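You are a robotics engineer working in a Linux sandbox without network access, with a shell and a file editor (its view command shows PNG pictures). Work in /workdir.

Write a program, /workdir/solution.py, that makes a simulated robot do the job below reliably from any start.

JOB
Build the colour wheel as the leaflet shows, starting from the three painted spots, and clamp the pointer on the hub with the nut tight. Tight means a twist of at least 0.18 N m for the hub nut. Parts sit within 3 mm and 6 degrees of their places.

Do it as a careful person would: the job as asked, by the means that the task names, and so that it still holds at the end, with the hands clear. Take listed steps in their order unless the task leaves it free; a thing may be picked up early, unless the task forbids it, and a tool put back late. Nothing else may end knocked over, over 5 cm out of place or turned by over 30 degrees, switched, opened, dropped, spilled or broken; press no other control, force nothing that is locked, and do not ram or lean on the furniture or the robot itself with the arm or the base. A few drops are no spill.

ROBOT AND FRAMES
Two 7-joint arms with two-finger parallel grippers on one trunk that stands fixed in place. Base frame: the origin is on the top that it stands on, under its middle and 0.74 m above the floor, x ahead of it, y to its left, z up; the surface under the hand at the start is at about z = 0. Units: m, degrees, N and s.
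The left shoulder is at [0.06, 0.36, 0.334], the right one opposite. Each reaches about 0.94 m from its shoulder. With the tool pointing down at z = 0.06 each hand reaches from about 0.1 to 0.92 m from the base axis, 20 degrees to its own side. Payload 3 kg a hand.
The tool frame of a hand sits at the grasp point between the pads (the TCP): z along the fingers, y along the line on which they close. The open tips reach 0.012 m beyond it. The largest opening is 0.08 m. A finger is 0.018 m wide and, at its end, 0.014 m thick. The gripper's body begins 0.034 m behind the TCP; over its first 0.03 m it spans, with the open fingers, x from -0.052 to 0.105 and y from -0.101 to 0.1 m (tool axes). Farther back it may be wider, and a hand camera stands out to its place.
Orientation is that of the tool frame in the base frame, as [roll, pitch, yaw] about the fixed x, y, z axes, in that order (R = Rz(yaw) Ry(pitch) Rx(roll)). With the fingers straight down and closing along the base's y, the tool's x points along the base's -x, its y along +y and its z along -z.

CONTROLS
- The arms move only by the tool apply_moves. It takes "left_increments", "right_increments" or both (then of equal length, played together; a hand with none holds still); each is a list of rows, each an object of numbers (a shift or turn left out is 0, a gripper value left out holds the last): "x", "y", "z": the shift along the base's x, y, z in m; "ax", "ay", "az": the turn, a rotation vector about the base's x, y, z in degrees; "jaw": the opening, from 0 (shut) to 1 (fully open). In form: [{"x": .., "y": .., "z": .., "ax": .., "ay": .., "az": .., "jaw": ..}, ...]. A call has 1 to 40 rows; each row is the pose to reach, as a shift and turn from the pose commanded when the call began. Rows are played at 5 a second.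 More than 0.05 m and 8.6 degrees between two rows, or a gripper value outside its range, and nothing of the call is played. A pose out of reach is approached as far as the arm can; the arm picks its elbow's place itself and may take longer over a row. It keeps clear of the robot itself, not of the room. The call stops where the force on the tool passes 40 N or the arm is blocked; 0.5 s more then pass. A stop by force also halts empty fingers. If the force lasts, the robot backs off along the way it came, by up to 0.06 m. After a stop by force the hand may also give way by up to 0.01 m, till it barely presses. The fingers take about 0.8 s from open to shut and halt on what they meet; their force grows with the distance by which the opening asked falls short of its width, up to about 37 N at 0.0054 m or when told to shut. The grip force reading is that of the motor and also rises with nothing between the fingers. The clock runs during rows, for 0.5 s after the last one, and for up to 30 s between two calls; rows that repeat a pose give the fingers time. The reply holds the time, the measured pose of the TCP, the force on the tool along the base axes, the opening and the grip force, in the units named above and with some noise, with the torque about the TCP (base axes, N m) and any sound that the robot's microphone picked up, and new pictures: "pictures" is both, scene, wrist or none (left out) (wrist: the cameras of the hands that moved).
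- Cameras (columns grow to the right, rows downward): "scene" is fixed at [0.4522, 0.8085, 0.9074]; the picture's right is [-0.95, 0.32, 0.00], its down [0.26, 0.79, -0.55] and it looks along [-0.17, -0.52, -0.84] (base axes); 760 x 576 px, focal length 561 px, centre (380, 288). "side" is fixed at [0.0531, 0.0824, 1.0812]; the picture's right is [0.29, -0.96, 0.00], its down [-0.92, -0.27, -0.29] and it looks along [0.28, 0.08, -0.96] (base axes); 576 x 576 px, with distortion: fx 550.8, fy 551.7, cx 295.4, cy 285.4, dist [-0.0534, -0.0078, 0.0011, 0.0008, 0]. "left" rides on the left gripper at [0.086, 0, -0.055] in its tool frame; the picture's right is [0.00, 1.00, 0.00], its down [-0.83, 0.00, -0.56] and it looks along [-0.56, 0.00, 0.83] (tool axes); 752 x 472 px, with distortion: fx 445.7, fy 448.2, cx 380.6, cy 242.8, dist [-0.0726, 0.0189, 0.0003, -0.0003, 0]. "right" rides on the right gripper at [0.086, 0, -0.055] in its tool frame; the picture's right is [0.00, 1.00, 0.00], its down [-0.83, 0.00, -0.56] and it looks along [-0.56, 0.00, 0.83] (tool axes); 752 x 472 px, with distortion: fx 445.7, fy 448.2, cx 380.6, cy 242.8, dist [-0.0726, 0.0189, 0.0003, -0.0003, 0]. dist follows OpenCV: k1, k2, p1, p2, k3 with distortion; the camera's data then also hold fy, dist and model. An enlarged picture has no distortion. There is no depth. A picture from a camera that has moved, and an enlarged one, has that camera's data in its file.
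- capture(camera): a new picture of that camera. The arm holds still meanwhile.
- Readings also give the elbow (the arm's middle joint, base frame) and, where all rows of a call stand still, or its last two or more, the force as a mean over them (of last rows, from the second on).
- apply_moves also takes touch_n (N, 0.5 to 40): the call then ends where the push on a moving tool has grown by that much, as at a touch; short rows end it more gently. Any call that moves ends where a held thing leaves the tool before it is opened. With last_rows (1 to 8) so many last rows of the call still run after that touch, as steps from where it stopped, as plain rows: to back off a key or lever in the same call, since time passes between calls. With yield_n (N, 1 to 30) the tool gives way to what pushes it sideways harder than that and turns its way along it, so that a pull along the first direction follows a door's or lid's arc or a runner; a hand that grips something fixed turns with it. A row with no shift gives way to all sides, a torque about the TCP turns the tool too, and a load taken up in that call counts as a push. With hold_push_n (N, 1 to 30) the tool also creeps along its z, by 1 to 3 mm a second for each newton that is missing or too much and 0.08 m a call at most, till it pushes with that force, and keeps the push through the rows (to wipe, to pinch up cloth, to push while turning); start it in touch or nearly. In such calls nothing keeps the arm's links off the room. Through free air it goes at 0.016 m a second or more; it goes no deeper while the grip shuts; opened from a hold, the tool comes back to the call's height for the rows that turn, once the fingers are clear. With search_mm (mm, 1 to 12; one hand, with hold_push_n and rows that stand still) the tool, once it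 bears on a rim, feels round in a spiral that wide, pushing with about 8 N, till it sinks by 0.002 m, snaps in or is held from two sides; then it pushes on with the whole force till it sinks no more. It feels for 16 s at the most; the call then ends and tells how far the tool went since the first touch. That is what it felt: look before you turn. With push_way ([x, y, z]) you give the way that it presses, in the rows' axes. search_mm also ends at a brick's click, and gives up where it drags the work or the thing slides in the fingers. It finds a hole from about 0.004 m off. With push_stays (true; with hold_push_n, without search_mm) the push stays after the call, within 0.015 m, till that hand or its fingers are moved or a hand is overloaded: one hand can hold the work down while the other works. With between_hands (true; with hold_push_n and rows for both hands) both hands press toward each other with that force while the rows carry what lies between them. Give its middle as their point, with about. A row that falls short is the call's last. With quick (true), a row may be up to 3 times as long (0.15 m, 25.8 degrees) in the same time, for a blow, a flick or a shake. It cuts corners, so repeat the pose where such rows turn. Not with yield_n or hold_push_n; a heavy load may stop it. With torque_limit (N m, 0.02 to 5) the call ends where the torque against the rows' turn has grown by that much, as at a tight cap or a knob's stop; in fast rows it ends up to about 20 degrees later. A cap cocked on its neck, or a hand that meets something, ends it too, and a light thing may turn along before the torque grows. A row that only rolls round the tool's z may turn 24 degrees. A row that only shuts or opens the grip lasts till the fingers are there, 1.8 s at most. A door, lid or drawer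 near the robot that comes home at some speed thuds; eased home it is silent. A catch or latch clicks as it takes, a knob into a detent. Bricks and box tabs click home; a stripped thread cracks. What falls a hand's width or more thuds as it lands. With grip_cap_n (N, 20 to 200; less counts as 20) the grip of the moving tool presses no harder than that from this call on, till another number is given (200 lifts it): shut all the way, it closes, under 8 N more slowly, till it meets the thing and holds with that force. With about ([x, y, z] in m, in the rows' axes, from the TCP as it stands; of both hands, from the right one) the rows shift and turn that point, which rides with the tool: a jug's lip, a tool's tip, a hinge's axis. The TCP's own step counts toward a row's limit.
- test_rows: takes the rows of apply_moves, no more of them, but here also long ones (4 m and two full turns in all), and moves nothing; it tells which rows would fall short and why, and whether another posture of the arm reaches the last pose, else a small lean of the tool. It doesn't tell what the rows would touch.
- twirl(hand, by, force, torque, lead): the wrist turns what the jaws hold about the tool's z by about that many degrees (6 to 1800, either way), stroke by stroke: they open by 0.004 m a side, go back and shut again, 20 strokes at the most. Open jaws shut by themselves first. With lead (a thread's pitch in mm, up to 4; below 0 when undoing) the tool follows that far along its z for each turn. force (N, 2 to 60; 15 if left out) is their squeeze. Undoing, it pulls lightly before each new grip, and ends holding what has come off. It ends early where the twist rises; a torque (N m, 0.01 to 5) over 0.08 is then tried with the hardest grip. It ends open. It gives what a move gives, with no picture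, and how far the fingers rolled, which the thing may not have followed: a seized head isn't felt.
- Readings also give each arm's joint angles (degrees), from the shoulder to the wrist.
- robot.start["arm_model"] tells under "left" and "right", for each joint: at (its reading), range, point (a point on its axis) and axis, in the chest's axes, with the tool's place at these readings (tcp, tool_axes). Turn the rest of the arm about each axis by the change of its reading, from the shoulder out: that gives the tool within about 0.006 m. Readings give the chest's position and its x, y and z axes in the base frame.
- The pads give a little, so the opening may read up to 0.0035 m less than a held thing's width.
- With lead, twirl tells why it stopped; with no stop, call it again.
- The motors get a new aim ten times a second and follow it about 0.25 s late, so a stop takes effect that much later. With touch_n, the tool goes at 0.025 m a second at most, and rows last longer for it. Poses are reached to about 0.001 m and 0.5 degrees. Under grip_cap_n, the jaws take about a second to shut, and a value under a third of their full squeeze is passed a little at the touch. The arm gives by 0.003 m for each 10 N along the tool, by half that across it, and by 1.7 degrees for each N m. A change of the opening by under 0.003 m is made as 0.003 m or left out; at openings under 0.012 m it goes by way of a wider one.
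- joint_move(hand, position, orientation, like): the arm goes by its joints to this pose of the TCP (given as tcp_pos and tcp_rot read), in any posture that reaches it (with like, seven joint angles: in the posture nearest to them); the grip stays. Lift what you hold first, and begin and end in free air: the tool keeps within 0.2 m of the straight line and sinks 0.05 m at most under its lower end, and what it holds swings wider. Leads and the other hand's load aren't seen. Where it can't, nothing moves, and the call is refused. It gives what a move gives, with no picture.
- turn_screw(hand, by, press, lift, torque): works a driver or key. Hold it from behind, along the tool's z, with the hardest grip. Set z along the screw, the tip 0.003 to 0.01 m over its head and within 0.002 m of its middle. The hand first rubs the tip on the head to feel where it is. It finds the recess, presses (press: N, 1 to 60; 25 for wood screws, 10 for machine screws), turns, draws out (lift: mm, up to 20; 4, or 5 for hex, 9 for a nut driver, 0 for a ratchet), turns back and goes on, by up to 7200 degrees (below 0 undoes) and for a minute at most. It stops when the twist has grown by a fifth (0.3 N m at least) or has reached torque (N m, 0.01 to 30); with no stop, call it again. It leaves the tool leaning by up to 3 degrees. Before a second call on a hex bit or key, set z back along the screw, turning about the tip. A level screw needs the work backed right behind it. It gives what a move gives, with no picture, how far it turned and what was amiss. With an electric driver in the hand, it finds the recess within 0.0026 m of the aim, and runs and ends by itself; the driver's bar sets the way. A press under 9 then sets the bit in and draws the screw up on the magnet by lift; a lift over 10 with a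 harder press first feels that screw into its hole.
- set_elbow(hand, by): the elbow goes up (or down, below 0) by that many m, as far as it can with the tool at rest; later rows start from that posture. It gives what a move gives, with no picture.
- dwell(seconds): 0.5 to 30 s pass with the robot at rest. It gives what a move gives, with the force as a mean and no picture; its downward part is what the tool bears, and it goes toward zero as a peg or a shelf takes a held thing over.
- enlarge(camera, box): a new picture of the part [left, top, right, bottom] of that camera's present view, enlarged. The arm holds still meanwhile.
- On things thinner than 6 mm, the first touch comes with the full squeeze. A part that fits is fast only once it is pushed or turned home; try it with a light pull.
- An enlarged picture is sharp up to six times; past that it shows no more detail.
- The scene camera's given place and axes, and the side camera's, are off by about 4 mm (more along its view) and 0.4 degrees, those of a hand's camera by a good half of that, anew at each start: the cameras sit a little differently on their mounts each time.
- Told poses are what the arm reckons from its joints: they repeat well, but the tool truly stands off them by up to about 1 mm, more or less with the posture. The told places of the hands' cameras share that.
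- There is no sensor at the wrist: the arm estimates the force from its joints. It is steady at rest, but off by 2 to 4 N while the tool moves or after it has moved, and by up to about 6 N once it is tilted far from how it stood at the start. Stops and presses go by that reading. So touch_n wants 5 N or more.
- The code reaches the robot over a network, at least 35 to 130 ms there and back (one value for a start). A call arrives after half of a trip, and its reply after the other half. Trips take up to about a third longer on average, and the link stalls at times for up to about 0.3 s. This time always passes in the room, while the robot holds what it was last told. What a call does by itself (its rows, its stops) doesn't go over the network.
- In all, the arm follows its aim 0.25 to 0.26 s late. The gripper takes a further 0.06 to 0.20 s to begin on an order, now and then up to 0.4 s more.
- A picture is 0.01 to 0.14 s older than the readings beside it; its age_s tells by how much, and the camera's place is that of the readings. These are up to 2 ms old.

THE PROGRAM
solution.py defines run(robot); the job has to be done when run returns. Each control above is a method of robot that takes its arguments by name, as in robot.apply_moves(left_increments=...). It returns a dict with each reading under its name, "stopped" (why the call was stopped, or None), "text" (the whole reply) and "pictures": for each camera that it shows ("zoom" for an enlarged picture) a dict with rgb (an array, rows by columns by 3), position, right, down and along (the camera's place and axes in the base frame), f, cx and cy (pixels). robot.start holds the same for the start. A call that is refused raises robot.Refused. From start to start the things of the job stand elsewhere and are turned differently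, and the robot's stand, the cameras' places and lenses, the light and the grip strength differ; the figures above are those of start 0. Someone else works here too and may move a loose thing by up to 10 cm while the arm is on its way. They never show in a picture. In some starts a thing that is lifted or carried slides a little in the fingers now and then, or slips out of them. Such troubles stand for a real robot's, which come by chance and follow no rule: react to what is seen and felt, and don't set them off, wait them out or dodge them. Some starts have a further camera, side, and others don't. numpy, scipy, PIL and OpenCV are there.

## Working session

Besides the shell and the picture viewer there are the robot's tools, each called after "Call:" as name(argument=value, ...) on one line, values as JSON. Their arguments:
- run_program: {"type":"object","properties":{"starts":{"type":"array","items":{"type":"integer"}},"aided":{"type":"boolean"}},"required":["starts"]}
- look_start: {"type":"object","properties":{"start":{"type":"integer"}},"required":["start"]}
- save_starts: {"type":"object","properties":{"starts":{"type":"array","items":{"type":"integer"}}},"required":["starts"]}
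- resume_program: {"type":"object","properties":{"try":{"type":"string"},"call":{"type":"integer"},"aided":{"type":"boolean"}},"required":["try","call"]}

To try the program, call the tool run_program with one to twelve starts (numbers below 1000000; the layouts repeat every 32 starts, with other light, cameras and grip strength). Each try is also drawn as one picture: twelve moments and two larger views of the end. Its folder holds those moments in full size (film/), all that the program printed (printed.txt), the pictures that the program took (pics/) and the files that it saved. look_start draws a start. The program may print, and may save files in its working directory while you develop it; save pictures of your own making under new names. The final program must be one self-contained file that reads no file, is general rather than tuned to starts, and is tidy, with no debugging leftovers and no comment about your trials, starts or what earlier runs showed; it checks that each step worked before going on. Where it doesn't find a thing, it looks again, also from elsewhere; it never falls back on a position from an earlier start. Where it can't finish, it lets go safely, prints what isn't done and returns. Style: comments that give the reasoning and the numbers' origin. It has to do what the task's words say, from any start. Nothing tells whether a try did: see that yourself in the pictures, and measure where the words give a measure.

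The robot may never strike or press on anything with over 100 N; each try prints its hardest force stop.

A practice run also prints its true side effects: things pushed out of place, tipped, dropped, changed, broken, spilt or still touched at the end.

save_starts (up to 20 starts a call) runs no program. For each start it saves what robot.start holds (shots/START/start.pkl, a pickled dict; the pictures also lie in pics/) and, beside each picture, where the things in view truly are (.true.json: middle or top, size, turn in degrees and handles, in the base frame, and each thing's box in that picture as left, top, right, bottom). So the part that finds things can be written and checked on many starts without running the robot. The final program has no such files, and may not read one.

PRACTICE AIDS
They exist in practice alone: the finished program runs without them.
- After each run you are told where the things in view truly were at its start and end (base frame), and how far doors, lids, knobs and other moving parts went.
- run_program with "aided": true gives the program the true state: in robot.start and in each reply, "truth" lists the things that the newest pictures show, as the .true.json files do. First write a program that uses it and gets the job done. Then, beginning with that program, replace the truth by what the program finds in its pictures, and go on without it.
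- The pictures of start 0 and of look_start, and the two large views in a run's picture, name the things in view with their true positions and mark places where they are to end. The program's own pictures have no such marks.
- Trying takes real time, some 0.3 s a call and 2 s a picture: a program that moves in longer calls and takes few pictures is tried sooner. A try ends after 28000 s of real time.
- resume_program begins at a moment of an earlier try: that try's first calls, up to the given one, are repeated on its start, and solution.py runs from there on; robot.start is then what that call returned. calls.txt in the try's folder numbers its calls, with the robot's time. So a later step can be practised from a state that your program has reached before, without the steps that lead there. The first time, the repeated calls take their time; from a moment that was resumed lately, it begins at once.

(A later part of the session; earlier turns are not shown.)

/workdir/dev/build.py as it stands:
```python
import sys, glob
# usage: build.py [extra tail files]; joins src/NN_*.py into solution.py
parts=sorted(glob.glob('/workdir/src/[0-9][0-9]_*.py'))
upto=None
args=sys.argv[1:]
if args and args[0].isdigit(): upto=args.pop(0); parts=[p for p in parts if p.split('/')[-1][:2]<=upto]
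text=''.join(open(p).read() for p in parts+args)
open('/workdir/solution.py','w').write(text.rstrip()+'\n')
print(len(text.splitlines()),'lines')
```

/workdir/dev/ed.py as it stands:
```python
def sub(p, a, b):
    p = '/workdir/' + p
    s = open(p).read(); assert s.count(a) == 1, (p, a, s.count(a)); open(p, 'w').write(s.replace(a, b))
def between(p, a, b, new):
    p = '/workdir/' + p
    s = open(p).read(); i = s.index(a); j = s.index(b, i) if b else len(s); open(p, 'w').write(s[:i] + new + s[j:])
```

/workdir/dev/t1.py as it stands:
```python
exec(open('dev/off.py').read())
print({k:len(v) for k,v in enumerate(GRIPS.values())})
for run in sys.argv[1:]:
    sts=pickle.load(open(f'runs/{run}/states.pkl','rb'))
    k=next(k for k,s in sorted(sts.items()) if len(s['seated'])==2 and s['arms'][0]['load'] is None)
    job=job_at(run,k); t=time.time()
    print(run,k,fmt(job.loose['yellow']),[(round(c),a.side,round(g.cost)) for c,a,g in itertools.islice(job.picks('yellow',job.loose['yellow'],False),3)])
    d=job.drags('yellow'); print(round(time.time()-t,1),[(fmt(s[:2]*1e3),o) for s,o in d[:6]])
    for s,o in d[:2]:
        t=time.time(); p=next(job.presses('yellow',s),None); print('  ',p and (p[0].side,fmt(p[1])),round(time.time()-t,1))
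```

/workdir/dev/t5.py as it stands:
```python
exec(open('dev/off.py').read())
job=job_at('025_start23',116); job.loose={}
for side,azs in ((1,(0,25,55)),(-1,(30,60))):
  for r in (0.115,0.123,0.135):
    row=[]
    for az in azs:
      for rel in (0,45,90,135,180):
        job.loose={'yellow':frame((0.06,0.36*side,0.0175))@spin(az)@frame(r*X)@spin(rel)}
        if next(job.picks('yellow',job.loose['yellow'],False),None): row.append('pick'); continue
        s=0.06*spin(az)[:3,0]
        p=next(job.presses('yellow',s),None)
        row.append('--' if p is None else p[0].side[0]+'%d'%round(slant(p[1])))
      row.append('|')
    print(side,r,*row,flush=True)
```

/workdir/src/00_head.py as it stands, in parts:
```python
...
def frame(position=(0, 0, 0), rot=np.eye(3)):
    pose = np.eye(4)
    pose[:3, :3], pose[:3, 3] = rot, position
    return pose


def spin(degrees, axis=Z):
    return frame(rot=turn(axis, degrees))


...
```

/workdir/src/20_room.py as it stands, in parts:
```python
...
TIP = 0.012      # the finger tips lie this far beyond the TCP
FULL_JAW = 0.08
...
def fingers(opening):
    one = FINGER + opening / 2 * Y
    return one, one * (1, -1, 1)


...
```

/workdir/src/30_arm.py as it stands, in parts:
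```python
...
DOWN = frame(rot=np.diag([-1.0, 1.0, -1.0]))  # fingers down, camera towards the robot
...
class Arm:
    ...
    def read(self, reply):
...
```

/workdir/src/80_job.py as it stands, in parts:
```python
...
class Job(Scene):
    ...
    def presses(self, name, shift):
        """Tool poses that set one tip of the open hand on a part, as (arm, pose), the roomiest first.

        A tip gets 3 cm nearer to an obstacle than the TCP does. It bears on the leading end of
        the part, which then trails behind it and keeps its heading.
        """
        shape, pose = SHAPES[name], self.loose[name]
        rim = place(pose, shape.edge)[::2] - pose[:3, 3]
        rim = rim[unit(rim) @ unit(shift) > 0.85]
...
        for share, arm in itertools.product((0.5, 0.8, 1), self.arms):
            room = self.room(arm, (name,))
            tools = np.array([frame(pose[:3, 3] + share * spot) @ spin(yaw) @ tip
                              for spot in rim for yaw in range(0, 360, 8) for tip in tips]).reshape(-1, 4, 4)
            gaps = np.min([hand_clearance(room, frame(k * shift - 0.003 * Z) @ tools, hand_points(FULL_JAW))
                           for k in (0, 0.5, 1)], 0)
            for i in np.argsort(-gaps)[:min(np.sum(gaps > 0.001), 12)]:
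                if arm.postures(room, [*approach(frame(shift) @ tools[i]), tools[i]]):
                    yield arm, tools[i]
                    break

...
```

```bash
cd /workdir && grep -n "def presses" -A24 src/80_job.py && cat > dev/e1.py <<'E'
exec(open('dev/ed.py').read())
sub('src/80_job.py','''        tips = [DOWN @ frame(-finger[finger[:, 2] == TIP].mean(0)) for finger in fingers(FULL_JAW)]
''','''        # A roll of 5 degrees lifts the other tip 8 mm, clear of the neighbours.
        tips = [DOWN @ spin(5 * side, X) @ frame((0, -side * (FULL_JAW / 2 + 0.007), -TIP)) for side in (1, -1)]
''')
E
python3 dev/e1.py && python3 dev/t1.py 025_start3 025_start8 025_start23 025_start25; time python3 dev/t5.py
```

```text
99:    def presses(self, name, shift):
100-        """Tool poses that set one tip of the open hand on a part, as (arm, pose), the roomiest first.
101-
102-        A tip gets 3 cm nearer to an obstacle than the TCP does. It bears on the leading end of
103-        the part, which then trails behind it and keeps its heading.
104-        """
105-        shape, pose = SHAPES[name], self.loose[name]
106-        rim = place(pose, shape.edge)[::2] - pose[:3, 3]
107-        rim = rim[unit(rim) @ unit(shift) > 0.85]
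108-        tips = [DOWN @ frame(-finger[finger[:, 2] == TIP].mean(0)) for finger in fingers(FULL_JAW)]
109-        for share, arm in itertools.product((0.5, 0.8, 1), self.arms):
110-            room = self.room(arm, (name,))
111-            tools = np.array([frame(pose[:3, 3] + share * spot) @ spin(yaw) @ tip
112-                              for spot in rim for yaw in range(0, 360, 8) for tip in tips]).reshape(-1, 4, 4)
113-            gaps = np.min([hand_clearance(room, frame(k * shift - 0.003 * Z) @ tools, hand_points(FULL_JAW))
114-                           for k in (0, 0.5, 1)], 0)
115-            for i in np.argsort(-gaps)[:min(np.sum(gaps > 0.001), 12)]:
116-                if arm.postures(room, [*approach(frame(shift) @ tools[i]), tools[i]]):
117-                    yield arm, tools[i]
118-                    break
119-
120-    # ---- handling
121-
122-    def glance(self, name, arm):
123-        """Look at a part from close by; tells whether it lies about where it was thought to."""
{0: 88, 1: 50, 2: 10, 3: 60}
025_start3 103 (181.9,398.2,16.9 h-172.5 s7.8) []
2.5 [('[85 0.00]', ['mint']), ('[79 33]', ['mint']), ('[60 60]', ['blue-violet'])]
   None 1.4
   ('left', '(203.7,461.4,35.2 h-4.0 s5.0)') 1.0
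025_start8 99 (196.5,399.0,18.0 h171.0 s0.8) []
1.9 [('[60 25]', ['mint']), ('[46 46]', ['mint']), ('[25 60]', ['yellow-orange']), ('[0.00 65]', ['yellow-orange']), ('[85 0.00]', ['mint']), ('[79 33]', ['mint'])]
   ('left', '(230.3,375.5,33.7 h28.0 s5.0)') 0.7
   ('left', '(207.4,455.2,33.8 h-4.0 s5.0)') 0.3
025_start23 116 (181.4,379.2,17.3 h89.2 s1.2) []
1.2 [('[32 32]', []), ('[42 -17]', []), ('[25 60]', []), ('[45 0.00]', ['mint']), ('[42 17]', ['mint']), ('[65 0.00]', ['mint'])]
   ('left', '(214.2,444.5,32.7 h-12.0 s5.0)') 1.5
   None 1.3
025_start25 74 (181.7,378.2,17.9 h-90.3 s6.1) []
1.0 [('[45 0.00]', []), ('[42 17]', []), ('[32 32]', []), ('[32 -32]', []), ('[42 -17]', []), ('[65 0.00]', [])]
   ('left', '(234.3,400.5,37.3 h-28.0 s5.0)') 1.6
   None 1.6
1 0.115 -- -- -- -- -- | -- l5 -- -- -- | -- -- -- -- -- |
1 0.123 -- l5 l5 l5 -- | -- l5 l5 l5 -- | -- l5 l5 l5 -- |
1 0.135 l5 l5 l5 l5 l5 | l5 l5 l5 l5 l5 | l5 l5 l5 l5 l5 |
-1 0.115 -- -- -- -- -- | -- r5 -- -- -- |
-1 0.123 -- r5 pick r5 -- | -- r5 pick r5 -- |
-1 0.135 r5 r5 pick r5 r5 | r5 r5 pick r5 r5 |
real	1m5.609s
user	1m16.007s
sys	0m1.463s
```

```bash
cd /workdir && cat > dev/e1.py <<'E'
exec(open('dev/ed.py').read())
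sub('src/80_job.py','''        tips = [DOWN @ spin(5 * side, X) @ frame((0, -side * (FULL_JAW / 2 + 0.007), -TIP)) for side in (1, -1)]
''','''        tips = [DOWN @ spin(roll * side, X) @ frame((0, -side * (FULL_JAW / 2 + 0.007), -TIP))
                for side in (1, -1) for roll in (0, 5)]
''')
E
python3 dev/e1.py && python3 dev/build.py dev/tail.py && python3 -m pyflakes solution.py 2>/dev/null | head
```

```text
1780 lines
```

Call:
run_program(starts=[3,23,25,8], aided=true)

```text
start 3: the program ran to its end; ended at 673 s after 260 calls; force stops 0; side effects: none; picture: runs/026_start3/film.png
truly, at the start (base frame, m): colour wheel disc middle [0.352, 0.191, 0.028], turned -90.0 degrees; primrose tint tile middle [0.521, -0.091, 0.01], turned 152.0 degrees; peach tint tile middle [0.391, -0.107, 0.011], turned -90.0 degrees; rose tint tile middle [0.394, 0.487, 0.011], turned -90.0 degrees; lilac tint tile middle [0.201, -0.077, 0.011], turned -19.0 degrees; sky tint tile middle [0.237, -0.004, 0.011], turned 135.0 degrees; mint tint tile middle [0.306, 0.405, 0.011], turned -31.0 degrees; yellow hue tile middle [0.182, 0.398, 0.01], turned 97.0 degrees; yellow orange hue tile middle [0.314, 0.488, 0.011], turned -90.0 degrees; orange hue tile middle [0.476, -0.005, 0.011], turned 83.0 degrees; red orange hue tile middle [0.314, 0.58, 0.011], turned -90.0 degrees; red hue tile middle [0.324, -0.101, 0.011], turned 130.0 degrees; red violet hue tile middle [0.393, 0.395, 0.011], turned -90.0 degrees; violet hue tile middle [0.337, -0.201, 0.011], turned 69.0 degrees; blue violet hue tile middle [0.206, 0.496, 0.011], turned 36.0 degrees; blue hue tile middle [0.186, -0.24, 0.011], turned -41.0 degrees
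truly, at the end (base frame, m): colour wheel disc middle [0.352, 0.191, 0.028], turned -90.0 degrees; primrose tint tile middle [0.521, -0.091, 0.01], turned 152.0 degrees; peach tint tile middle [0.391, -0.107, 0.011], turned -90.0 degrees; rose tint tile middle [0.394, 0.487, 0.011], turned -90.0 degrees; lilac tint tile middle [0.201, -0.077, 0.011], turned -19.0 degrees; sky tint tile middle [0.237, -0.004, 0.011], turned 135.0 degrees; mint tint tile middle [0.382, -0.02, 0.011], turned -90.0 degrees; yellow hue tile middle [0.182, 0.398, 0.01], turned 97.0 degrees; yellow orange hue tile middle [0.314, 0.488, 0.011], turned -90.0 degrees; orange hue tile middle [0.476, -0.005, 0.011], turned 83.0 degrees; red orange hue tile middle [0.314, 0.58, 0.011], turned -90.0 degrees; red hue tile middle [0.298, 0.099, 0.02], turned 149.0 degrees; red violet hue tile middle [0.393, 0.395, 0.011], turned -90.0 degrees; violet hue tile middle [0.337, -0.201, 0.011], turned 69.0 degrees; blue violet hue tile middle [0.206, 0.496, 0.011], turned 36.0 degrees; blue hue tile middle [0.299, 0.284, 0.02], turned 30.0 degrees
STUCK the yellow is not where it was ['yellow', 'yellow-orange', 'orange', 'red-orange', 'red-violet', 'violet', 'blue-violet', 'blue-green', 'green', 'yellow-green', 'primrose', 'peach', 'rose', 'lilac', 'sky', 'mint', 'pointer', 'nut']
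real 706 cpu 220 pictures 71 seated 2

start 23: the program ran to its end; ended at 879 s after 311 calls; force stops 0; side effects: none; picture: runs/026_start23/film.png
truly, at the start (base frame, m): colour wheel disc middle [0.305, 0.2, 0.028], turned -90.0 degrees; primrose tint tile middle [0.3, -0.246, 0.01], turned -89.0 degrees; peach tint tile middle [0.32, -0.172, 0.011], turned -158.0 degrees; rose tint tile middle [0.345, 0.497, 0.011], turned -90.0 degrees; lilac tint tile middle [0.185, -0.097, 0.011], turned -90.0 degrees; sky tint tile middle [0.265, -0.005, 0.011], turned -90.0 degrees; mint tint tile middle [0.274, 0.419, 0.011], turned -180.0 degrees; yellow hue tile middle [0.182, 0.38, 0.011], turned -1.0 degrees; yellow orange hue tile middle [0.265, 0.497, 0.011], turned -90.0 degrees; orange hue tile middle [0.343, -0.086, 0.011], turned -165.0 degrees; red orange hue tile middle [0.256, 0.609, 0.011], turned 118.0 degrees; red hue tile middle [0.345, -0.005, 0.011], turned -90.0 degrees; red violet hue tile middle [0.345, 0.405, 0.011], turned -90.0 degrees; violet hue tile middle [0.406, -0.216, 0.011], turned 178.0 degrees; blue violet hue tile middle [0.185, 0.497, 0.011], turned -90.0 degrees; blue hue tile middle [0.204, -0.232, 0.011], turned -108.0 degrees
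truly, at the end (base frame, m): colour wheel disc middle [0.306, 0.2, 0.028], turned -110.0 degrees; primrose tint tile middle [0.3, -0.246, 0.01], turned -89.0 degrees; peach tint tile middle [0.32, -0.172, 0.011], turned -157.0 degrees; rose tint tile middle [0.345, 0.497, 0.011], turned -90.0 degrees; lilac tint tile middle [0.185, -0.097, 0.011], turned -90.0 degrees; sky tint tile middle [0.265, -0.005, 0.011], turned -90.0 degrees; mint tint tile middle [0.274, 0.419, 0.011], turned -180.0 degrees; yellow hue tile middle [0.182, 0.38, 0.011], turned -1.0 degrees; yellow orange hue tile middle [0.265, 0.497, 0.011], turned -90.0 degrees; orange hue tile middle [0.343, -0.086, 0.011], turned -165.0 degrees; red orange hue tile middle [0.256, 0.609, 0.011], turned 118.0 degrees; red hue tile middle [0.225, 0.13, 0.02], turned 130.0 degrees; red violet hue tile middle [0.345, 0.405, 0.011], turned -90.0 degrees; violet hue tile middle [0.406, -0.216, 0.011], turned 178.0 degrees; blue violet hue tile middle [0.185, 0.497, 0.011], turned -90.0 degrees; blue hue tile middle [0.286, 0.305, 0.02], turned 11.0 degrees
STUCK the yellow is not where it was ['yellow', 'yellow-orange', 'orange', 'red-orange', 'red-violet', 'violet', 'blue-violet', 'blue-green', 'green', 'yellow-green', 'primrose', 'peach', 'rose', 'lilac', 'sky', 'mint', 'pointer', 'nut']
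real 847 cpu 247 pictures 80 seated 2

start 25: the program ran to its end; ended at 813 s after 267 calls; force stops 1, the hardest at 40 N; side effects: none; picture: runs/026_start25/film.png
truly, at the start (base frame, m): colour wheel disc middle [0.355, 0.2, 0.028], turned -90.0 degrees; primrose tint tile middle [0.213, -0.096, 0.011], turned -18.0 degrees; peach tint tile middle [0.298, -0.126, 0.011], turned 3.0 degrees; rose tint tile middle [0.395, 0.497, 0.011], turned -90.0 degrees; lilac tint tile middle [0.42, 0.009, 0.011], turned 78.0 degrees; sky tint tile middle [0.315, -0.005, 0.011], turned -90.0 degrees; mint tint tile middle [0.315, 0.405, 0.011], turned -90.0 degrees; yellow hue tile middle [0.182, 0.379, 0.01], turned 180.0 degrees; yellow orange hue tile middle [0.315, 0.497, 0.011], turned -90.0 degrees; orange hue tile middle [0.497, -0.153, 0.011], turned -83.0 degrees; red orange hue tile middle [0.184, 0.457, 0.01], turned -165.0 degrees; red hue tile middle [0.41, -0.088, 0.011], turned -92.0 degrees; red violet hue tile middle [0.395, 0.405, 0.011], turned -90.0 degrees; violet hue tile middle [0.453, -0.234, 0.011], turned 95.0 degrees; blue violet hue tile middle [0.388, 0.59, 0.011], turned 13.0 degrees; blue hue tile middle [0.182, -0.206, 0.01], turned 64.0 degrees
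truly, at the end (base frame, m): colour wheel disc middle [0.356, 0.2, 0.028], turned -71.0 degrees; primrose tint tile middle [0.214, -0.096, 0.011], turned -18.0 degrees; peach tint tile middle [0.299, -0.126, 0.011], turned 3.0 degrees; rose tint tile middle [0.397, 0.496, 0.011], turned -90.0 degrees; lilac tint tile middle [0.421, 0.008, 0.011], turned 78.0 degrees; sky tint tile middle [0.316, -0.005, 0.011], turned -90.0 degrees; mint tint tile middle [0.317, 0.405, 0.011], turned -90.0 degrees; yellow hue tile middle [0.176, 0.38, 0.009], turned 178.0 degrees; yellow orange hue tile middle [0.317, 0.497, 0.011], turned -90.0 degrees; orange hue tile middle [0.498, -0.154, 0.011], turned -83.0 degrees; red orange hue tile middle [0.406, -0.089, 0.011], turned -90.0 degrees; red hue tile middle [0.336, 0.095, 0.02], turned 169.0 degrees; red violet hue tile middle [0.397, 0.404, 0.011], turned -90.0 degrees; violet hue tile middle [0.453, -0.235, 0.011], turned 95.0 degrees; blue violet hue tile middle [0.39, 0.589, 0.011], turned 13.0 degrees; blue hue tile middle [0.275, 0.27, 0.02], turned 50.0 degrees
STUCK the yellow is not where it was ['yellow', 'yellow-orange', 'orange', 'red-orange', 'red-violet', 'violet', 'blue-violet', 'blue-green', 'green', 'yellow-green', 'primrose', 'peach', 'rose', 'lilac', 'sky', 'mint', 'pointer', 'nut']
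real 926 cpu 361 pictures 68 seated 2

start 8: the program ran to its end; ended at 864 s after 452 calls; force stops 0; side effects: none; picture: runs/026_start8/film.png
truly, at the start (base frame, m): colour wheel disc middle [0.272, 0.208, 0.028], turned 90.0 degrees; primrose tint tile middle [0.265, -0.189, 0.011], turned -90.0 degrees; peach tint tile middle [0.379, -0.086, 0.011], turned 124.0 degrees; rose tint tile middle [0.345, 0.497, 0.011], turned -90.0 degrees; lilac tint tile middle [0.146, -0.087, 0.011], turned -150.0 degrees; sky tint tile middle [0.256, -0.034, 0.011], turned -153.0 degrees; mint tint tile middle [0.265, 0.405, 0.011], turned -90.0 degrees; yellow hue tile middle [0.197, 0.4, 0.011], turned 81.0 degrees; yellow orange hue tile middle [0.225, 0.511, 0.011], turned 164.0 degrees; orange hue tile middle [0.423, 0.001, 0.011], turned 156.0 degrees; red orange hue tile middle [0.308, 0.599, 0.011], turned -170.0 degrees; red hue tile middle [0.345, -0.005, 0.011], turned -90.0 degrees; red violet hue tile middle [0.345, 0.405, 0.011], turned -90.0 degrees; violet hue tile middle [0.39, -0.18, 0.011], turned -165.0 degrees; blue violet hue tile middle [0.132, 0.497, 0.01], turned 134.0 degrees; blue hue tile middle [0.184, -0.224, 0.011], turned 101.0 degrees
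truly, at the end (base frame, m): colour wheel disc middle [0.272, 0.208, 0.028], turned 90.0 degrees; primrose tint tile middle [0.265, -0.189, 0.011], turned -90.0 degrees; peach tint tile middle [0.379, -0.086, 0.011], turned 124.0 degrees; rose tint tile middle [0.345, 0.497, 0.011], turned -90.0 degrees; lilac tint tile middle [0.146, -0.087, 0.011], turned -150.0 degrees; sky tint tile middle [0.256, -0.034, 0.011], turned -153.0 degrees; mint tint tile middle [0.122, 0.06, 0.009], turned 180.0 degrees; yellow hue tile middle [0.197, 0.4, 0.011], turned 81.0 degrees; yellow orange hue tile middle [0.225, 0.511, 0.011], turned 164.0 degrees; orange hue tile middle [0.423, 0.001, 0.011], turned 156.0 degrees; red orange hue tile middle [0.308, 0.599, 0.011], turned -170.0 degrees; red hue tile middle [0.325, 0.301, 0.02], turned -29.0 degrees; red violet hue tile middle [0.345, 0.405, 0.011], turned -90.0 degrees; violet hue tile middle [0.39, -0.18, 0.011], turned -165.0 degrees; blue violet hue tile middle [0.132, 0.497, 0.01], turned 134.0 degrees; blue hue tile middle [0.326, 0.116, 0.02], turned -150.0 degrees
STUCK the yellow is not where it was ['yellow', 'yellow-orange', 'orange', 'red-orange', 'red-violet', 'violet', 'blue-violet', 'blue-green', 'green', 'yellow-green', 'primrose', 'peach', 'rose', 'lilac', 'sky', 'mint', 'pointer', 'nut']
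real 758 cpu 175 pictures 69 seated 2
```

```bash
cd /workdir && wc -l src/*.py && ls runs | tail -12 && cat src/80_job.py
```

```text
  106 src/00_head.py
   79 src/10_kin.py
   78 src/20_room.py
  219 src/30_arm.py
   78 src/40_parts.py
  273 src/50_view.py
   49 src/60_grips.py
  313 src/70_scene.py
  503 src/80_job.py
 1698 total
021_start10
022_start10
023_start10
024_start10
025_start23
025_start25
025_start3
025_start8
026_start23
026_start25
026_start3
026_start8
# ---------------------------------------------------------------------------- the job

JAW_PLAY = 0.007  # the jaws open this much wider than a part to come down over it
RELEASE = 0.003   # and this much to let go, the smallest step that they make
TWIST = 0.26      # N m: well over the 0.18 asked, and under what turns the full wheel on its mat
PITCH = 1.4       # mm, of the stud's thread
PATIENCE = 16     # actions in a row that may pass without a part getting to its place


def approach(tool):
    """The poses of a straight descent from carrying height."""
    return [raised(tool, max(CARRY - tool[2, 3], 0.04)), tool]


def descent_cost(arm, room, tool, opening, margin=0.0003):
    """The cost of a descent to a tool pose, or None where hand or arm has no room for it."""
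    poses = approach(tool)
    line = [raised(tool, h) for h in np.linspace(0, distance(*poses), 6)]
    if hand_clearance(room, line, hand_points(opening)).min() < margin:
        return None
    return min((cost for cost, _ in arm.postures(room, poses)), default=None)


class Job(Scene):
    def __init__(self, robot):
        super().__init__(robot)
        self.home = None       # the disc's heading at the start
        self.handled = None    # name of the part that was gone for last
        self.grip = None       # how the busy arm holds it
        self.used = Counter()  # how often a grip was tried, so that others get their turn
        self.most = 0          # the most parts that were in place so far
        self.idle = 0          # actions since then
        self.trouble = "no way forward is found"

    # ---- planning

    def picks(self, name, pose, firm=True, without=()):
        """Ways to take a part that lies at a pose, as (cost, arm, grip), the handy grips first."""
        rooms = {arm: self.room(arm, (name, *without)) for arm in self.arms}
        ways = [(grip.cost + 100 * self.used[name, arm, grip] + 15 * (arm is not self.busy), arm, grip)
                for grip in GRIPS[SHAPES[name]] if grip.firm or not firm for arm in self.arms]
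        for cost, arm, grip in sorted(ways, key=lambda way: way[0]):
            extra = descent_cost(arm, rooms[arm], pose @ grip.tool, grip.width + JAW_PLAY)
            if extra is not None:
                yield cost + extra, arm, grip

    def seats(self, name, arm, grip, disc, room):
        """Ways to put a held part in its place, as (cost, its pose in the disc's frame)."""
        goals = [self.places[name] @ spin(yaw) for yaw in range(0, 360, SHAPES[name].period)]
        costs = [descent_cost(arm, room, disc @ goal @ grip.tool, grip.width) for goal in goals]
        return [(cost, goal) for cost, goal in zip(costs, goals) if cost is not None]

    def seatable(self, name, disc):
        """Whether some arm gets at a part's place with some grip."""
        rooms = {arm: self.room(arm, (name,), disc) for arm in self.arms}
        return any(self.seats(name, arm, grip, disc, rooms[arm])
                   for grip in GRIPS[SHAPES[name]] if grip.firm for arm in self.arms)

    def plan(self, name, pose):
        """The best of the first few picks that also get the part into its place, or None."""
        rooms, plans = {arm: self.room(arm, (name,)) for arm in self.arms}, []
        for cost, arm, grip in self.picks(name, pose):
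            seats = self.seats(name, arm, grip, self.disc, rooms[arm])
            plans += [(cost + min(seat[0] for seat in seats), arm, grip)] if seats else []
            if len(plans) == 4:
                break
        return min(plans, key=lambda plan: plan[0], default=None)

    def free_spots(self, name):
        """Poses for putting a part down on the table with room round it, the nearest first."""
        taken = [place(pose, SHAPES[other].edge) for other, pose in self.loose.items()]
        taken += [place(self.disc, ring(DISC_RADIUS, 48)), self.disc[None, :3, 3]]
        spots = lattice(self.disc[0, 3] + np.arange(-0.15, 0.1, 0.02), np.arange(-0.4, 0.61, 0.02),
                        [self.resting(SHAPES[name])])
        gaps = np.linalg.norm(spots[:, None, :2] - np.concatenate(taken)[:, :2], axis=2).min(1)
        outside = np.linalg.norm(spots - self.disc[:3, 3], axis=1) > DISC_RADIUS
        spots = spots[outside & (gaps > np.linalg.norm(SHAPES[name].top, axis=1).max() + 0.02)]
        # Both arms work best about half a metre from their columns.
        awkward = sum(np.abs(np.linalg.norm((spots - arm.chain.shoulder)[:, :2], axis=1) - 0.5) ** 2
                      for arm in self.arms)
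        return [frame(spot) @ spin(yaw) for spot in spots[np.argsort(awkward)][::2] for yaw in range(0, 360, 45)]

    def drags(self, name):
        """Shifts that bring a part to where a good grip fits, each with the parts in its way."""
        shape, lying = SHAPES[name], self.loose[name]
        pose = frame((*lying[:2, 3], self.resting(shape))) @ spin(heading(lying))
        room, corners, found = self.room(self.arms[0], self.loose), place(pose, shape.corners), []
        for shift in np.concatenate([ring(length, 16) for length in (0.025, 0.045, 0.065, 0.085)]):
            gaps = clearance(room, place(pose, shape.edge) + np.linspace(0, shift, 6)[:, None])
            if gaps[-1] < 0.004 or gaps.min() < min(gaps[0] - 0.001, 0.004):
                continue
            way = next(self.picks(name, frame(shift) @ pose, without=self.loose), None)
            if way and way[2].cost < 35:
                lane = Solid(np.r_[corners + shift / 5, corners + shift], 0.003)
                found.append((shift, [other for other, at in self.loose.items() if other != name
                                      and lane.gap(place(at, SHAPES[other].edge)).min() < 0]))
        return sorted(found, key=lambda drag: len(drag[1]))

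    def presses(self, name, shift):
        """Tool poses that set one tip of the open hand on a part, as (arm, pose), the roomiest first.

        A tip gets 3 cm nearer to an obstacle than the TCP does. It bears on the leading end of
        the part, which then trails behind it and keeps its heading.
        """
        shape, pose = SHAPES[name], self.loose[name]
        rim = place(pose, shape.edge)[::2] - pose[:3, 3]
        rim = rim[unit(rim) @ unit(shift) > 0.85]
        # A roll of 5 degrees lifts the other tip 8 mm, clear of the neighbours.
        tips = [DOWN @ spin(roll * side, X) @ frame((0, -side * (FULL_JAW / 2 + 0.007), -TIP))
                for side in (1, -1) for roll in (0, 5)]
        for share, arm in itertools.product((0.5, 0.8, 1), self.arms):
            room = self.room(arm, (name,))
            tools = np.array([frame(pose[:3, 3] + share * spot) @ spin(yaw) @ tip
                              for spot in rim for yaw in range(0, 360, 8) for tip in tips]).reshape(-1, 4, 4)
            gaps = np.min([hand_clearance(room, frame(k * shift - 0.003 * Z) @ tools, hand_points(FULL_JAW))
                           for k in (0, 0.5, 1)], 0)
            for i in np.argsort(-gaps)[:min(np.sum(gaps > 0.001), 12)]:
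                if arm.postures(room, [*approach(frame(shift) @ tools[i]), tools[i]]):
                    yield arm, tools[i]
                    break

    # ---- handling

    def glance(self, name, arm):
        """Look at a part from close by; tells whether it lies about where it was thought to."""
        shape, expected = SHAPES[name], self.loose[name]
        view = arm.look()
        if name not in self.notice([view], [expected[2, 3] - self.resting(shape)]):
            raise Setback(f"the {name} is not where it was")
        pose = self.loose[name]
        pose = pose @ spin(shape.period * round(wrap(heading(expected) - heading(pose)) / shape.period))
        if slant(pose) < 3:  # within the error of the fit
            pose = frame(pose[:3, 3]) @ spin(heading(pose))
        self.loose[name] = pose
        self.note("pick", view, name=name, pose=pose)
        return distance(pose, expected) < 0.012 and abs(wrap(heading(pose) - heading(expected))) < 15

    def drag(self, name, shift):
        """Draw a part out of a tight corner under a finger tip. False if no hand gets there."""
        self.handled = name
        for arm, start in self.presses(name, shift):
            end = frame(shift) @ start
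            if self.go(arm, [(0, [*approach(end), start])]) is not None:
                break
        else:
            return False
        self.note("drag", None, name=name, arm=arm.side, shift=shift * 1e3, tool=start)
        arm.set_jaw(FULL_JAW)
        if self.glance(name, arm):
            arm.slide(raised(start, 0.012))
            arm.lower(start)
            arm.play(arm.rows(frame(shift) @ arm.pose, 0.004), hold_push_n=10)
            self.note("dragged", None, off=unscrew(inv(end) @ arm.pose) * [1e3, 1e3, 1e3, 1, 1, 1], force=arm.force)
            self.loose[name] = frame(shift) @ self.loose[name]
            arm.rise()
            self.glance(name, arm)
        return True

    def pick(self, name, arm, grip):
        """Look at a part from close by and take it, unless the look calls for a new plan."""
        self.handled = name
        self.used[name, arm, grip] += 1
        self.note("plan", None, name=name, arm=arm.side, cost=grip.cost, firm=grip.firm)
        if self.go(arm, [(0, approach(self.loose[name] @ grip.tool))]) is None:
            return
        arm.set_jaw(grip.width + JAW_PLAY)
        unmoved, tool = self.glance(name, arm), self.loose[name] @ grip.tool
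        if not unmoved or descent_cost(arm, self.room(arm, (name,)), tool, grip.width + JAW_PLAY) is None:
            self.used[name, arm, grip] -= 1
            return
        arm.slide(raised(tool, 0.015))
        arm.lower(tool)
        self.note("down", None, off=unscrew(inv(tool) @ arm.pose) * [1e3, 1e3, 1e3, 1, 1, 1], q=arm.q)
        if distance(arm.pose, tool) > 0.0025:
            raise Setback(f"the fingers did not get down over the {name}")
        arm.set_jaw(0)
        self.note("shut", None, d=(arm.opening - grip.width) * 1e3, force=arm.force)
        if not -0.006 < arm.opening - grip.width < 0.003:
            arm.set_jaw(grip.width + JAW_PLAY)
            raise Setback(f"the fingers did not close on the {name}")
        arm.load, self.grip = place(inv(grip.tool), SHAPES[name].corners), grip
        del self.loose[name]
        arm.rise()

    def measure_grip(self, arm, view):
        """Fit the held part in a view, and correct the grip by how it really sits in the fingers."""
        shape, guess = SHAPES[self.handled], inv(self.grip.tool)
        # The pads fix the part across the fingers; along them it may have slid or tipped.
        across = np.abs(guess[1, :3]) > 0.7
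        unhidden, best = view.unhidden(), (0, None)
        for k, (tip, x, z) in enumerate([(0, 0, 0), *itertools.product(
                (0, 8, -8), (0, 0.004, -0.004, 0.008, -0.008), (0, 0.003))]):
            free = 5 if k else 1  # at first it is taken to sit nearly as it was gripped
            spread = np.r_[np.where(across, 0.0005, 0.0004 * free), np.where(across, 0.6 * free, 0.3)]
            pose, quality = fit_part(view, shape, view.tool @ frame((x, 0, z)) @ spin(tip, Y) @ guess,
                                     spread, 0.003, unhidden)
            best = max(best, (quality, pose), key=lambda fit: fit[0])
            if quality > 0.96:
                break
        self.note("held", view, name=self.handled, q=best[0], pose=best[1], first=k, d=None if best[1] is None else unscrew(inv(view.tool @ guess) @ best[1]) * [1e3, 1e3, 1e3, 1, 1, 1])
        if best[0] < 0.8:
            self.grip = replace(self.grip, firm=False)
            raise Setback(f"the {self.handled} does not sit well in the fingers")
        self.grip = replace(self.grip, tool=inv(best[1]) @ view.tool)
        arm.load = place(inv(self.grip.tool), shape.corners)

    def let_go(self, arm, play):
        arm.load = None
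        arm.set_jaw(self.grip.width + play)
        arm.rise()

    def aim(self, arm, goal, height):
        """Hold the part so high over its place, by what the camera shows of both.

        Returns the tool pose that seats it, or None where it has slid too far in the fingers.
        """
        view = arm.look()
        self.measure_grip(arm, view)
        self.follow_disc(view)
        tool = self.disc @ goal @ self.grip.tool
        if descent_cost(arm, self.room(arm), tool, self.grip.width, -0.001) is None:
            return None
        arm.slide(raised(tool, height))
        self.note("align", None, off=unscrew(inv(raised(tool, height)) @ arm.pose) * [1e3, 1e3, 1e3, 1, 1, 1])
        return tool

    def insert(self, arm, goal):
        """Lower the held part into its place. Returns False where this grip will not do for it."""
        shape = SHAPES[self.handled]
        # How far above its place the part meets the ribs or the stud's tip.
        entry = -FLOOR if shape in RINGS else STUD[1] - goal[2, 3] + shape.thickness
        # The nut only slides on as far as the thread, about half of the way.
        enough = entry - 0.003 if shape is NUT else 0.002
        for tries in range(3):
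            if tries:
                arm.slide(raised(arm.pose, 0.01))
            elif self.aim(arm, goal, entry + 0.01) is None:
                return False
            if (tool := self.aim(arm, goal, entry + 0.003)) is None:
                return False
            left = arm.lower(tool, 0.001)
            self.note("in", None, left=left * 1e3, off=unscrew(inv(tool) @ arm.pose) * [1e3, 1e3, 1e3, 1, 1, 1], force=arm.force, q=arm.q)
            if left < enough:
                return True
        # Feeling for the way in comes last, because it may drag the disc along.
        arm.play([{"z": 0.0}] * 3, hold_push_n=8, search_mm=3, push_way=[0, 0, -1])
        self.note("searched", None, off=unscrew(inv(tool) @ arm.pose) * [1e3, 1e3, 1e3, 1, 1, 1], force=arm.force)
        if arm.pose[2, 3] - tool[2, 3] > enough:
            raise Setback(f"the {self.handled} did not go in")
        return True

    def seat(self, arm, seats):
        """Bring the held part to its place, put it in, and check it from close by."""
        name = self.handled
        taken = self.go(arm, [(cost, approach(self.disc @ goal @ self.grip.tool)) for cost, goal in seats])
        if taken is None or not self.insert(arm, seats[taken][1]):
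            self.grip = replace(self.grip, firm=False)
            return arm.rise()
        if name == "nut":
            self.tighten(arm)
        else:
            self.let_go(arm, RELEASE)
        self.seated[name] = seats[taken][1]
        view = arm.look()
        self.follow_disc(view, 0.002)
        if not self.sits(view, name, True):
            self.reject([name])

    def tighten(self, arm):
        """Run the nut down the thread, about six turns, till the twist is there."""
        arm.load = None
        for _ in range(6):
            reply = arm.read(self.robot.twirl(hand=arm.side, by=900, torque=TWIST, lead=PITCH))
            self.note("twirl", None, rolled=reply["fingers rolled"], pose=arm.pose, text=reply["text"][-200:].replace("\n", "|"))
            if arm.stopped:
                break
        tight = "torque asked" in (arm.stopped or "")
        arm.rise()
        if not tight:
            raise Stuck("the nut does not come tight")

    def set_down(self, arm):
        """Put the held part on the table, if possible so that it can go from there to its place."""
        name, room = self.handled, self.room(arm)
        wanted = self.seatable(name, self.disc)
        poses = (pose for pose in self.free_spots(name)
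                 if descent_cost(arm, room, pose @ self.grip.tool, self.grip.width + JAW_PLAY) is not None)
        poses = list(itertools.islice(poses, 40))
        handy = (pose for pose in poses
                 if (self.plan(name, pose) if wanted else next(self.picks(name, pose), None)))
        for pose in itertools.chain(itertools.islice(handy, 3), poses[:3]):
            tool = pose @ self.grip.tool
            if self.go(arm, [(0, approach(tool))]) is not None:
                break
        else:
            raise Setback(f"there is no place to put the {name} down")
        known = dict(self.loose)
        self.notice([arm.look()])
        self.loose.pop(name, None)
        if any(distance(known[other], self.loose[other]) > 0.01 for other in known):
            return  # someone has moved a part, maybe to this very spot
        arm.slide(raised(tool, 0.02))
        left = arm.lower(tool, 0.006)  # beside the mat the table is 4 mm lower
        self.note("put", None, name=name, pose=pose, left=left * 1e3)
        self.loose[name] = raised(pose, left + 0.002)
        self.let_go(arm, JAW_PLAY)

    def turn_disc(self, angle):
        """Turn the disc on its mat, by the six-sided rib round the hub."""
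        width = 2 * RINGS[TINT][1] + RIB
        ways = []
        for arm, k in itertools.product(self.arms, range(6)):
            grip = spin(30 + 60 * k) @ frame((FLOOR + TIP) * Z) @ DOWN
            hover = raised(self.disc @ grip, 0.001 - FLOOR)
            if descent_cost(arm, self.room(arm), hover, width + JAW_PLAY) is not None:
                poses = approach(hover) + [hover @ spin(-a) for a in np.linspace(0, angle, 10)]
                ways += [(cost + 15 * (arm is not self.busy), arm, grip, poses)
                         for cost, _ in arm.postures(self.room(arm), poses)[:1]]
        for _, arm, grip, poses in sorted(ways, key=lambda way: way[0]):
            if self.go(arm, [(0, poses)]) is not None:
                break
        else:
            raise Stuck("no hand gets at the disc to turn it")
        self.handled = None
        arm.set_jaw(width + JAW_PLAY)
        self.follow_disc(arm.look())
        arm.slide(raised(self.disc @ grip, 0.012))
        left = arm.lower(self.disc @ grip, 0.002)
        self.note("rib", None, left=left * 1e3, angle=angle)
        if left > 0.002:
            raise Setback("the fingers did not get down beside the rib")
        arm.slide(raised(arm.pose, 0.0012))
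        arm.set_jaw(0)
        self.note("rib shut", None, d=(arm.opening - width) * 1e3)
        before = arm.pose
        if abs(arm.opening - width) < 0.005:
            arm.play(arm.rows(frame(before[:3, 3]) @ spin(angle) @ frame(rot=before[:3, :3])))
        self.disc = self.disc @ spin(wrap(heading(arm.pose) - heading(before)))
        self.note("turned", None, d=(arm.opening - width) * 1e3, by=wrap(heading(arm.pose) - heading(before)))
        arm.set_jaw(width + JAW_PLAY)
        arm.rise()
        self.follow_disc(arm.look(), 0.002)

    def best_turn(self, names, headings):
        """The turn to one of these headings that brings most of these parts' places into reach.

        A place counts fully only if it stays in reach 10 degrees to either side.
        """
        headings = np.r_[headings[0] - 10, headings, headings[-1] + 10]
        angles = wrap(headings + self.home - heading(self.disc))
        reach = np.array([[self.seatable(name, self.disc @ spin(a)) for name in names] for a in angles])
        score = reach[1:-1].sum(1) + (reach[:-2] & reach[1:-1] & reach[2:]).sum(1) - np.abs(headings[1:-1]) / 200
        self.note("turns", None, score=score, angles=angles)
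        return angles[1 + score.argmax()]

    # ---- the course of the work

    def advance(self, names):
        """Do the next thing that brings one of these parts nearer to its place."""
        arm = self.busy
        if arm and arm.load is not None:
            fit = self.handled in names and self.grip.firm
            seats = fit and self.seats(self.handled, arm, self.grip, self.disc, self.room(arm))
            return self.seat(arm, seats) if seats else self.set_down(arm)
        for name in PARTS.keys() - self.loose.keys() - self.seated.keys():
            return self.hunt(name)
        if strays := [name for name, pose in self.loose.items() if self.on_disc(pose) and name not in names]:
            return self.make_way(strays)
        # The tints will cover the rib that the disc is turned by, so it goes back before them.
        late = SHAPES[names[0]] is not HUE
        headings = np.arange(-20, 21, 10) if late else np.arange(-120, 121, 10)
        if late and abs(wrap(heading(self.disc) - self.home)) > 25:
            return self.turn_disc(self.best_turn(names, headings))
        ready = [name for name in names if self.seatable(name, self.disc)]
        if not ready:
            return self.turn_disc(self.best_turn(names, headings))
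        for name in ready:
            if plan := self.plan(name, self.loose[name]):
                return self.pick(name, *plan[1:])
        self.make_way(ready)

    def lift(self, name):
        """Take a part with any grip that fits, to put it down elsewhere. False if none does."""
        way = next(self.picks(name, self.loose[name], False), None)
        if way:
            self.pick(name, *way[1:])
        return way is not None

    def make_way(self, names):
        """None of these parts can go straight to its place: shift one, or a neighbour of it."""
        if any(self.lift(name) for name in names):
            return
        for name, other in itertools.product(names, self.loose):
            if (distance(self.loose[name], self.loose[other]) < 0.12
                    and next(self.picks(name, self.loose[name], False, [other]), None) and self.lift(other)):
                return
        for name in names:
            for shift, others in self.drags(name):
                if self.lift(others[0]) if others else self.drag(name, shift):
                    return
        self.handled = names[0]
        raise Setback(f"no hand gets at the {names[0]}")

    def inspect(self, names):
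        """Check seated parts from above; a doubtful one gets a look from two more sides."""
        arm, doubtful = self.busy or self.arms[0], list(names)
        for yaws in ((90, 60, 120), (0, 180, 330, 210), (270, 240, 300)):
            point = np.mean([(self.disc @ self.seated[name])[:3, 3] for name in doubtful], 0)
            if view := self.look_at(arm, point, 0.3 if len(doubtful) > 1 else 0.2, yaws):
                self.follow_disc(view, 0.002)
                doubtful = [name for name in doubtful if not self.sits(view, name)]
            if not doubtful:
                return
        self.reject(doubtful)

    def reject(self, names):
        """Count parts as loose again that were found out of their places."""
        clamped = "nut" in self.seated
        # The pointer has to come off again if the hand is to get at the tiles.
        for name in names + ["pointer"] * (not clamped):
            if name in self.seated:
                self.loose[name] = self.disc @ self.seated.pop(name)
        if clamped:
            raise Stuck("with the nut tight, something is out of its place")
        self.handled = names[0]
        raise Setback(f"the {self.handled} is not in its place")

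    def take_stock(self):
        """After a setback: get clear, then find the disc and the part in question again."""
        arm = self.busy or self.arms[0]
        last = self.loose.get(self.handled, arm.pose)[:3, 3]
        if arm.pose[2, 3] < CARRY + 0.03:
            arm.rise()
        self.find_disc(arm)
        if arm.load is None and self.handled and self.handled not in self.seated:
            self.hunt(self.handled, last)

    def attempt(self, action, *arguments):
        """Do an action; after a setback take stock and do it anew, as long as the work gets on."""
        for tries in itertools.count():
            self.idle = self.idle + 1 if len(self.seated) <= self.most else 0
            self.most = max(self.most, len(self.seated))
            try:
                if self.idle > PATIENCE:
                    raise Stuck(self.trouble)
                if tries:
                    self.take_stock()
                return action(*arguments)
            except Setback as setback:
                self.trouble = str(setback)
                self.note("SETBACK", None, why=str(setback))

    def build(self):
        for arm in self.arms:
            # The hands may start close to the leaflet, which leans away: back and up is free.
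            x, y, z = arm.pose[:3, 3]
            arm.play(arm.rows(frame((min(x, 0.44), y, max(z, 0.36)), arm.pose[:3, :3])))
            arm.rest = arm.q
        self.park(self.arms[1])
        self.attempt(self.survey)
        self.home = heading(self.disc)
        self.go_on()

    def go_on(self):
        for count in range(1, len(STEPS) + 1):
            while self.attempt(self.work_on, STEPS[:count]):
                pass

    def work_on(self, steps):
        """One action on the first unfinished step; once none is left, a check of all. False if done."""
        self.note("state", None)
        for step in steps:
            if names := [name for name in step if name not in self.seated]:
                self.advance(names)
                return True
        self.inspect(self.seated)
        return False

    def wind_up(self):
        """Lay down what is still held, at worst straight below the hand, and get the hand clear."""
        if (arm := self.busy) is None:
            return
        with suppress(Setback):
            if arm.load is not None:
                self.set_down(arm)
        with suppress(Setback):
            if arm.load is not None:
                arm.lower(raised(arm.pose, -arm.pose[2, 3]))
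                self.let_go(arm, JAW_PLAY)
        with suppress(Setback):
            if arm.pose[2, 3] < CARRY + 0.03:
                arm.rise()
            self.park(arm)


def run(robot):
    job = Job(robot)
    try:
        job.build()
        print("The wheel is built and the nut is tight.")
    except (Stuck, Setback, robot.Refused) as trouble:
        print(f"Stopped: {trouble}. Not done:", ", ".join(name for name in PARTS if name not in job.seated))
    job.wind_up()
```

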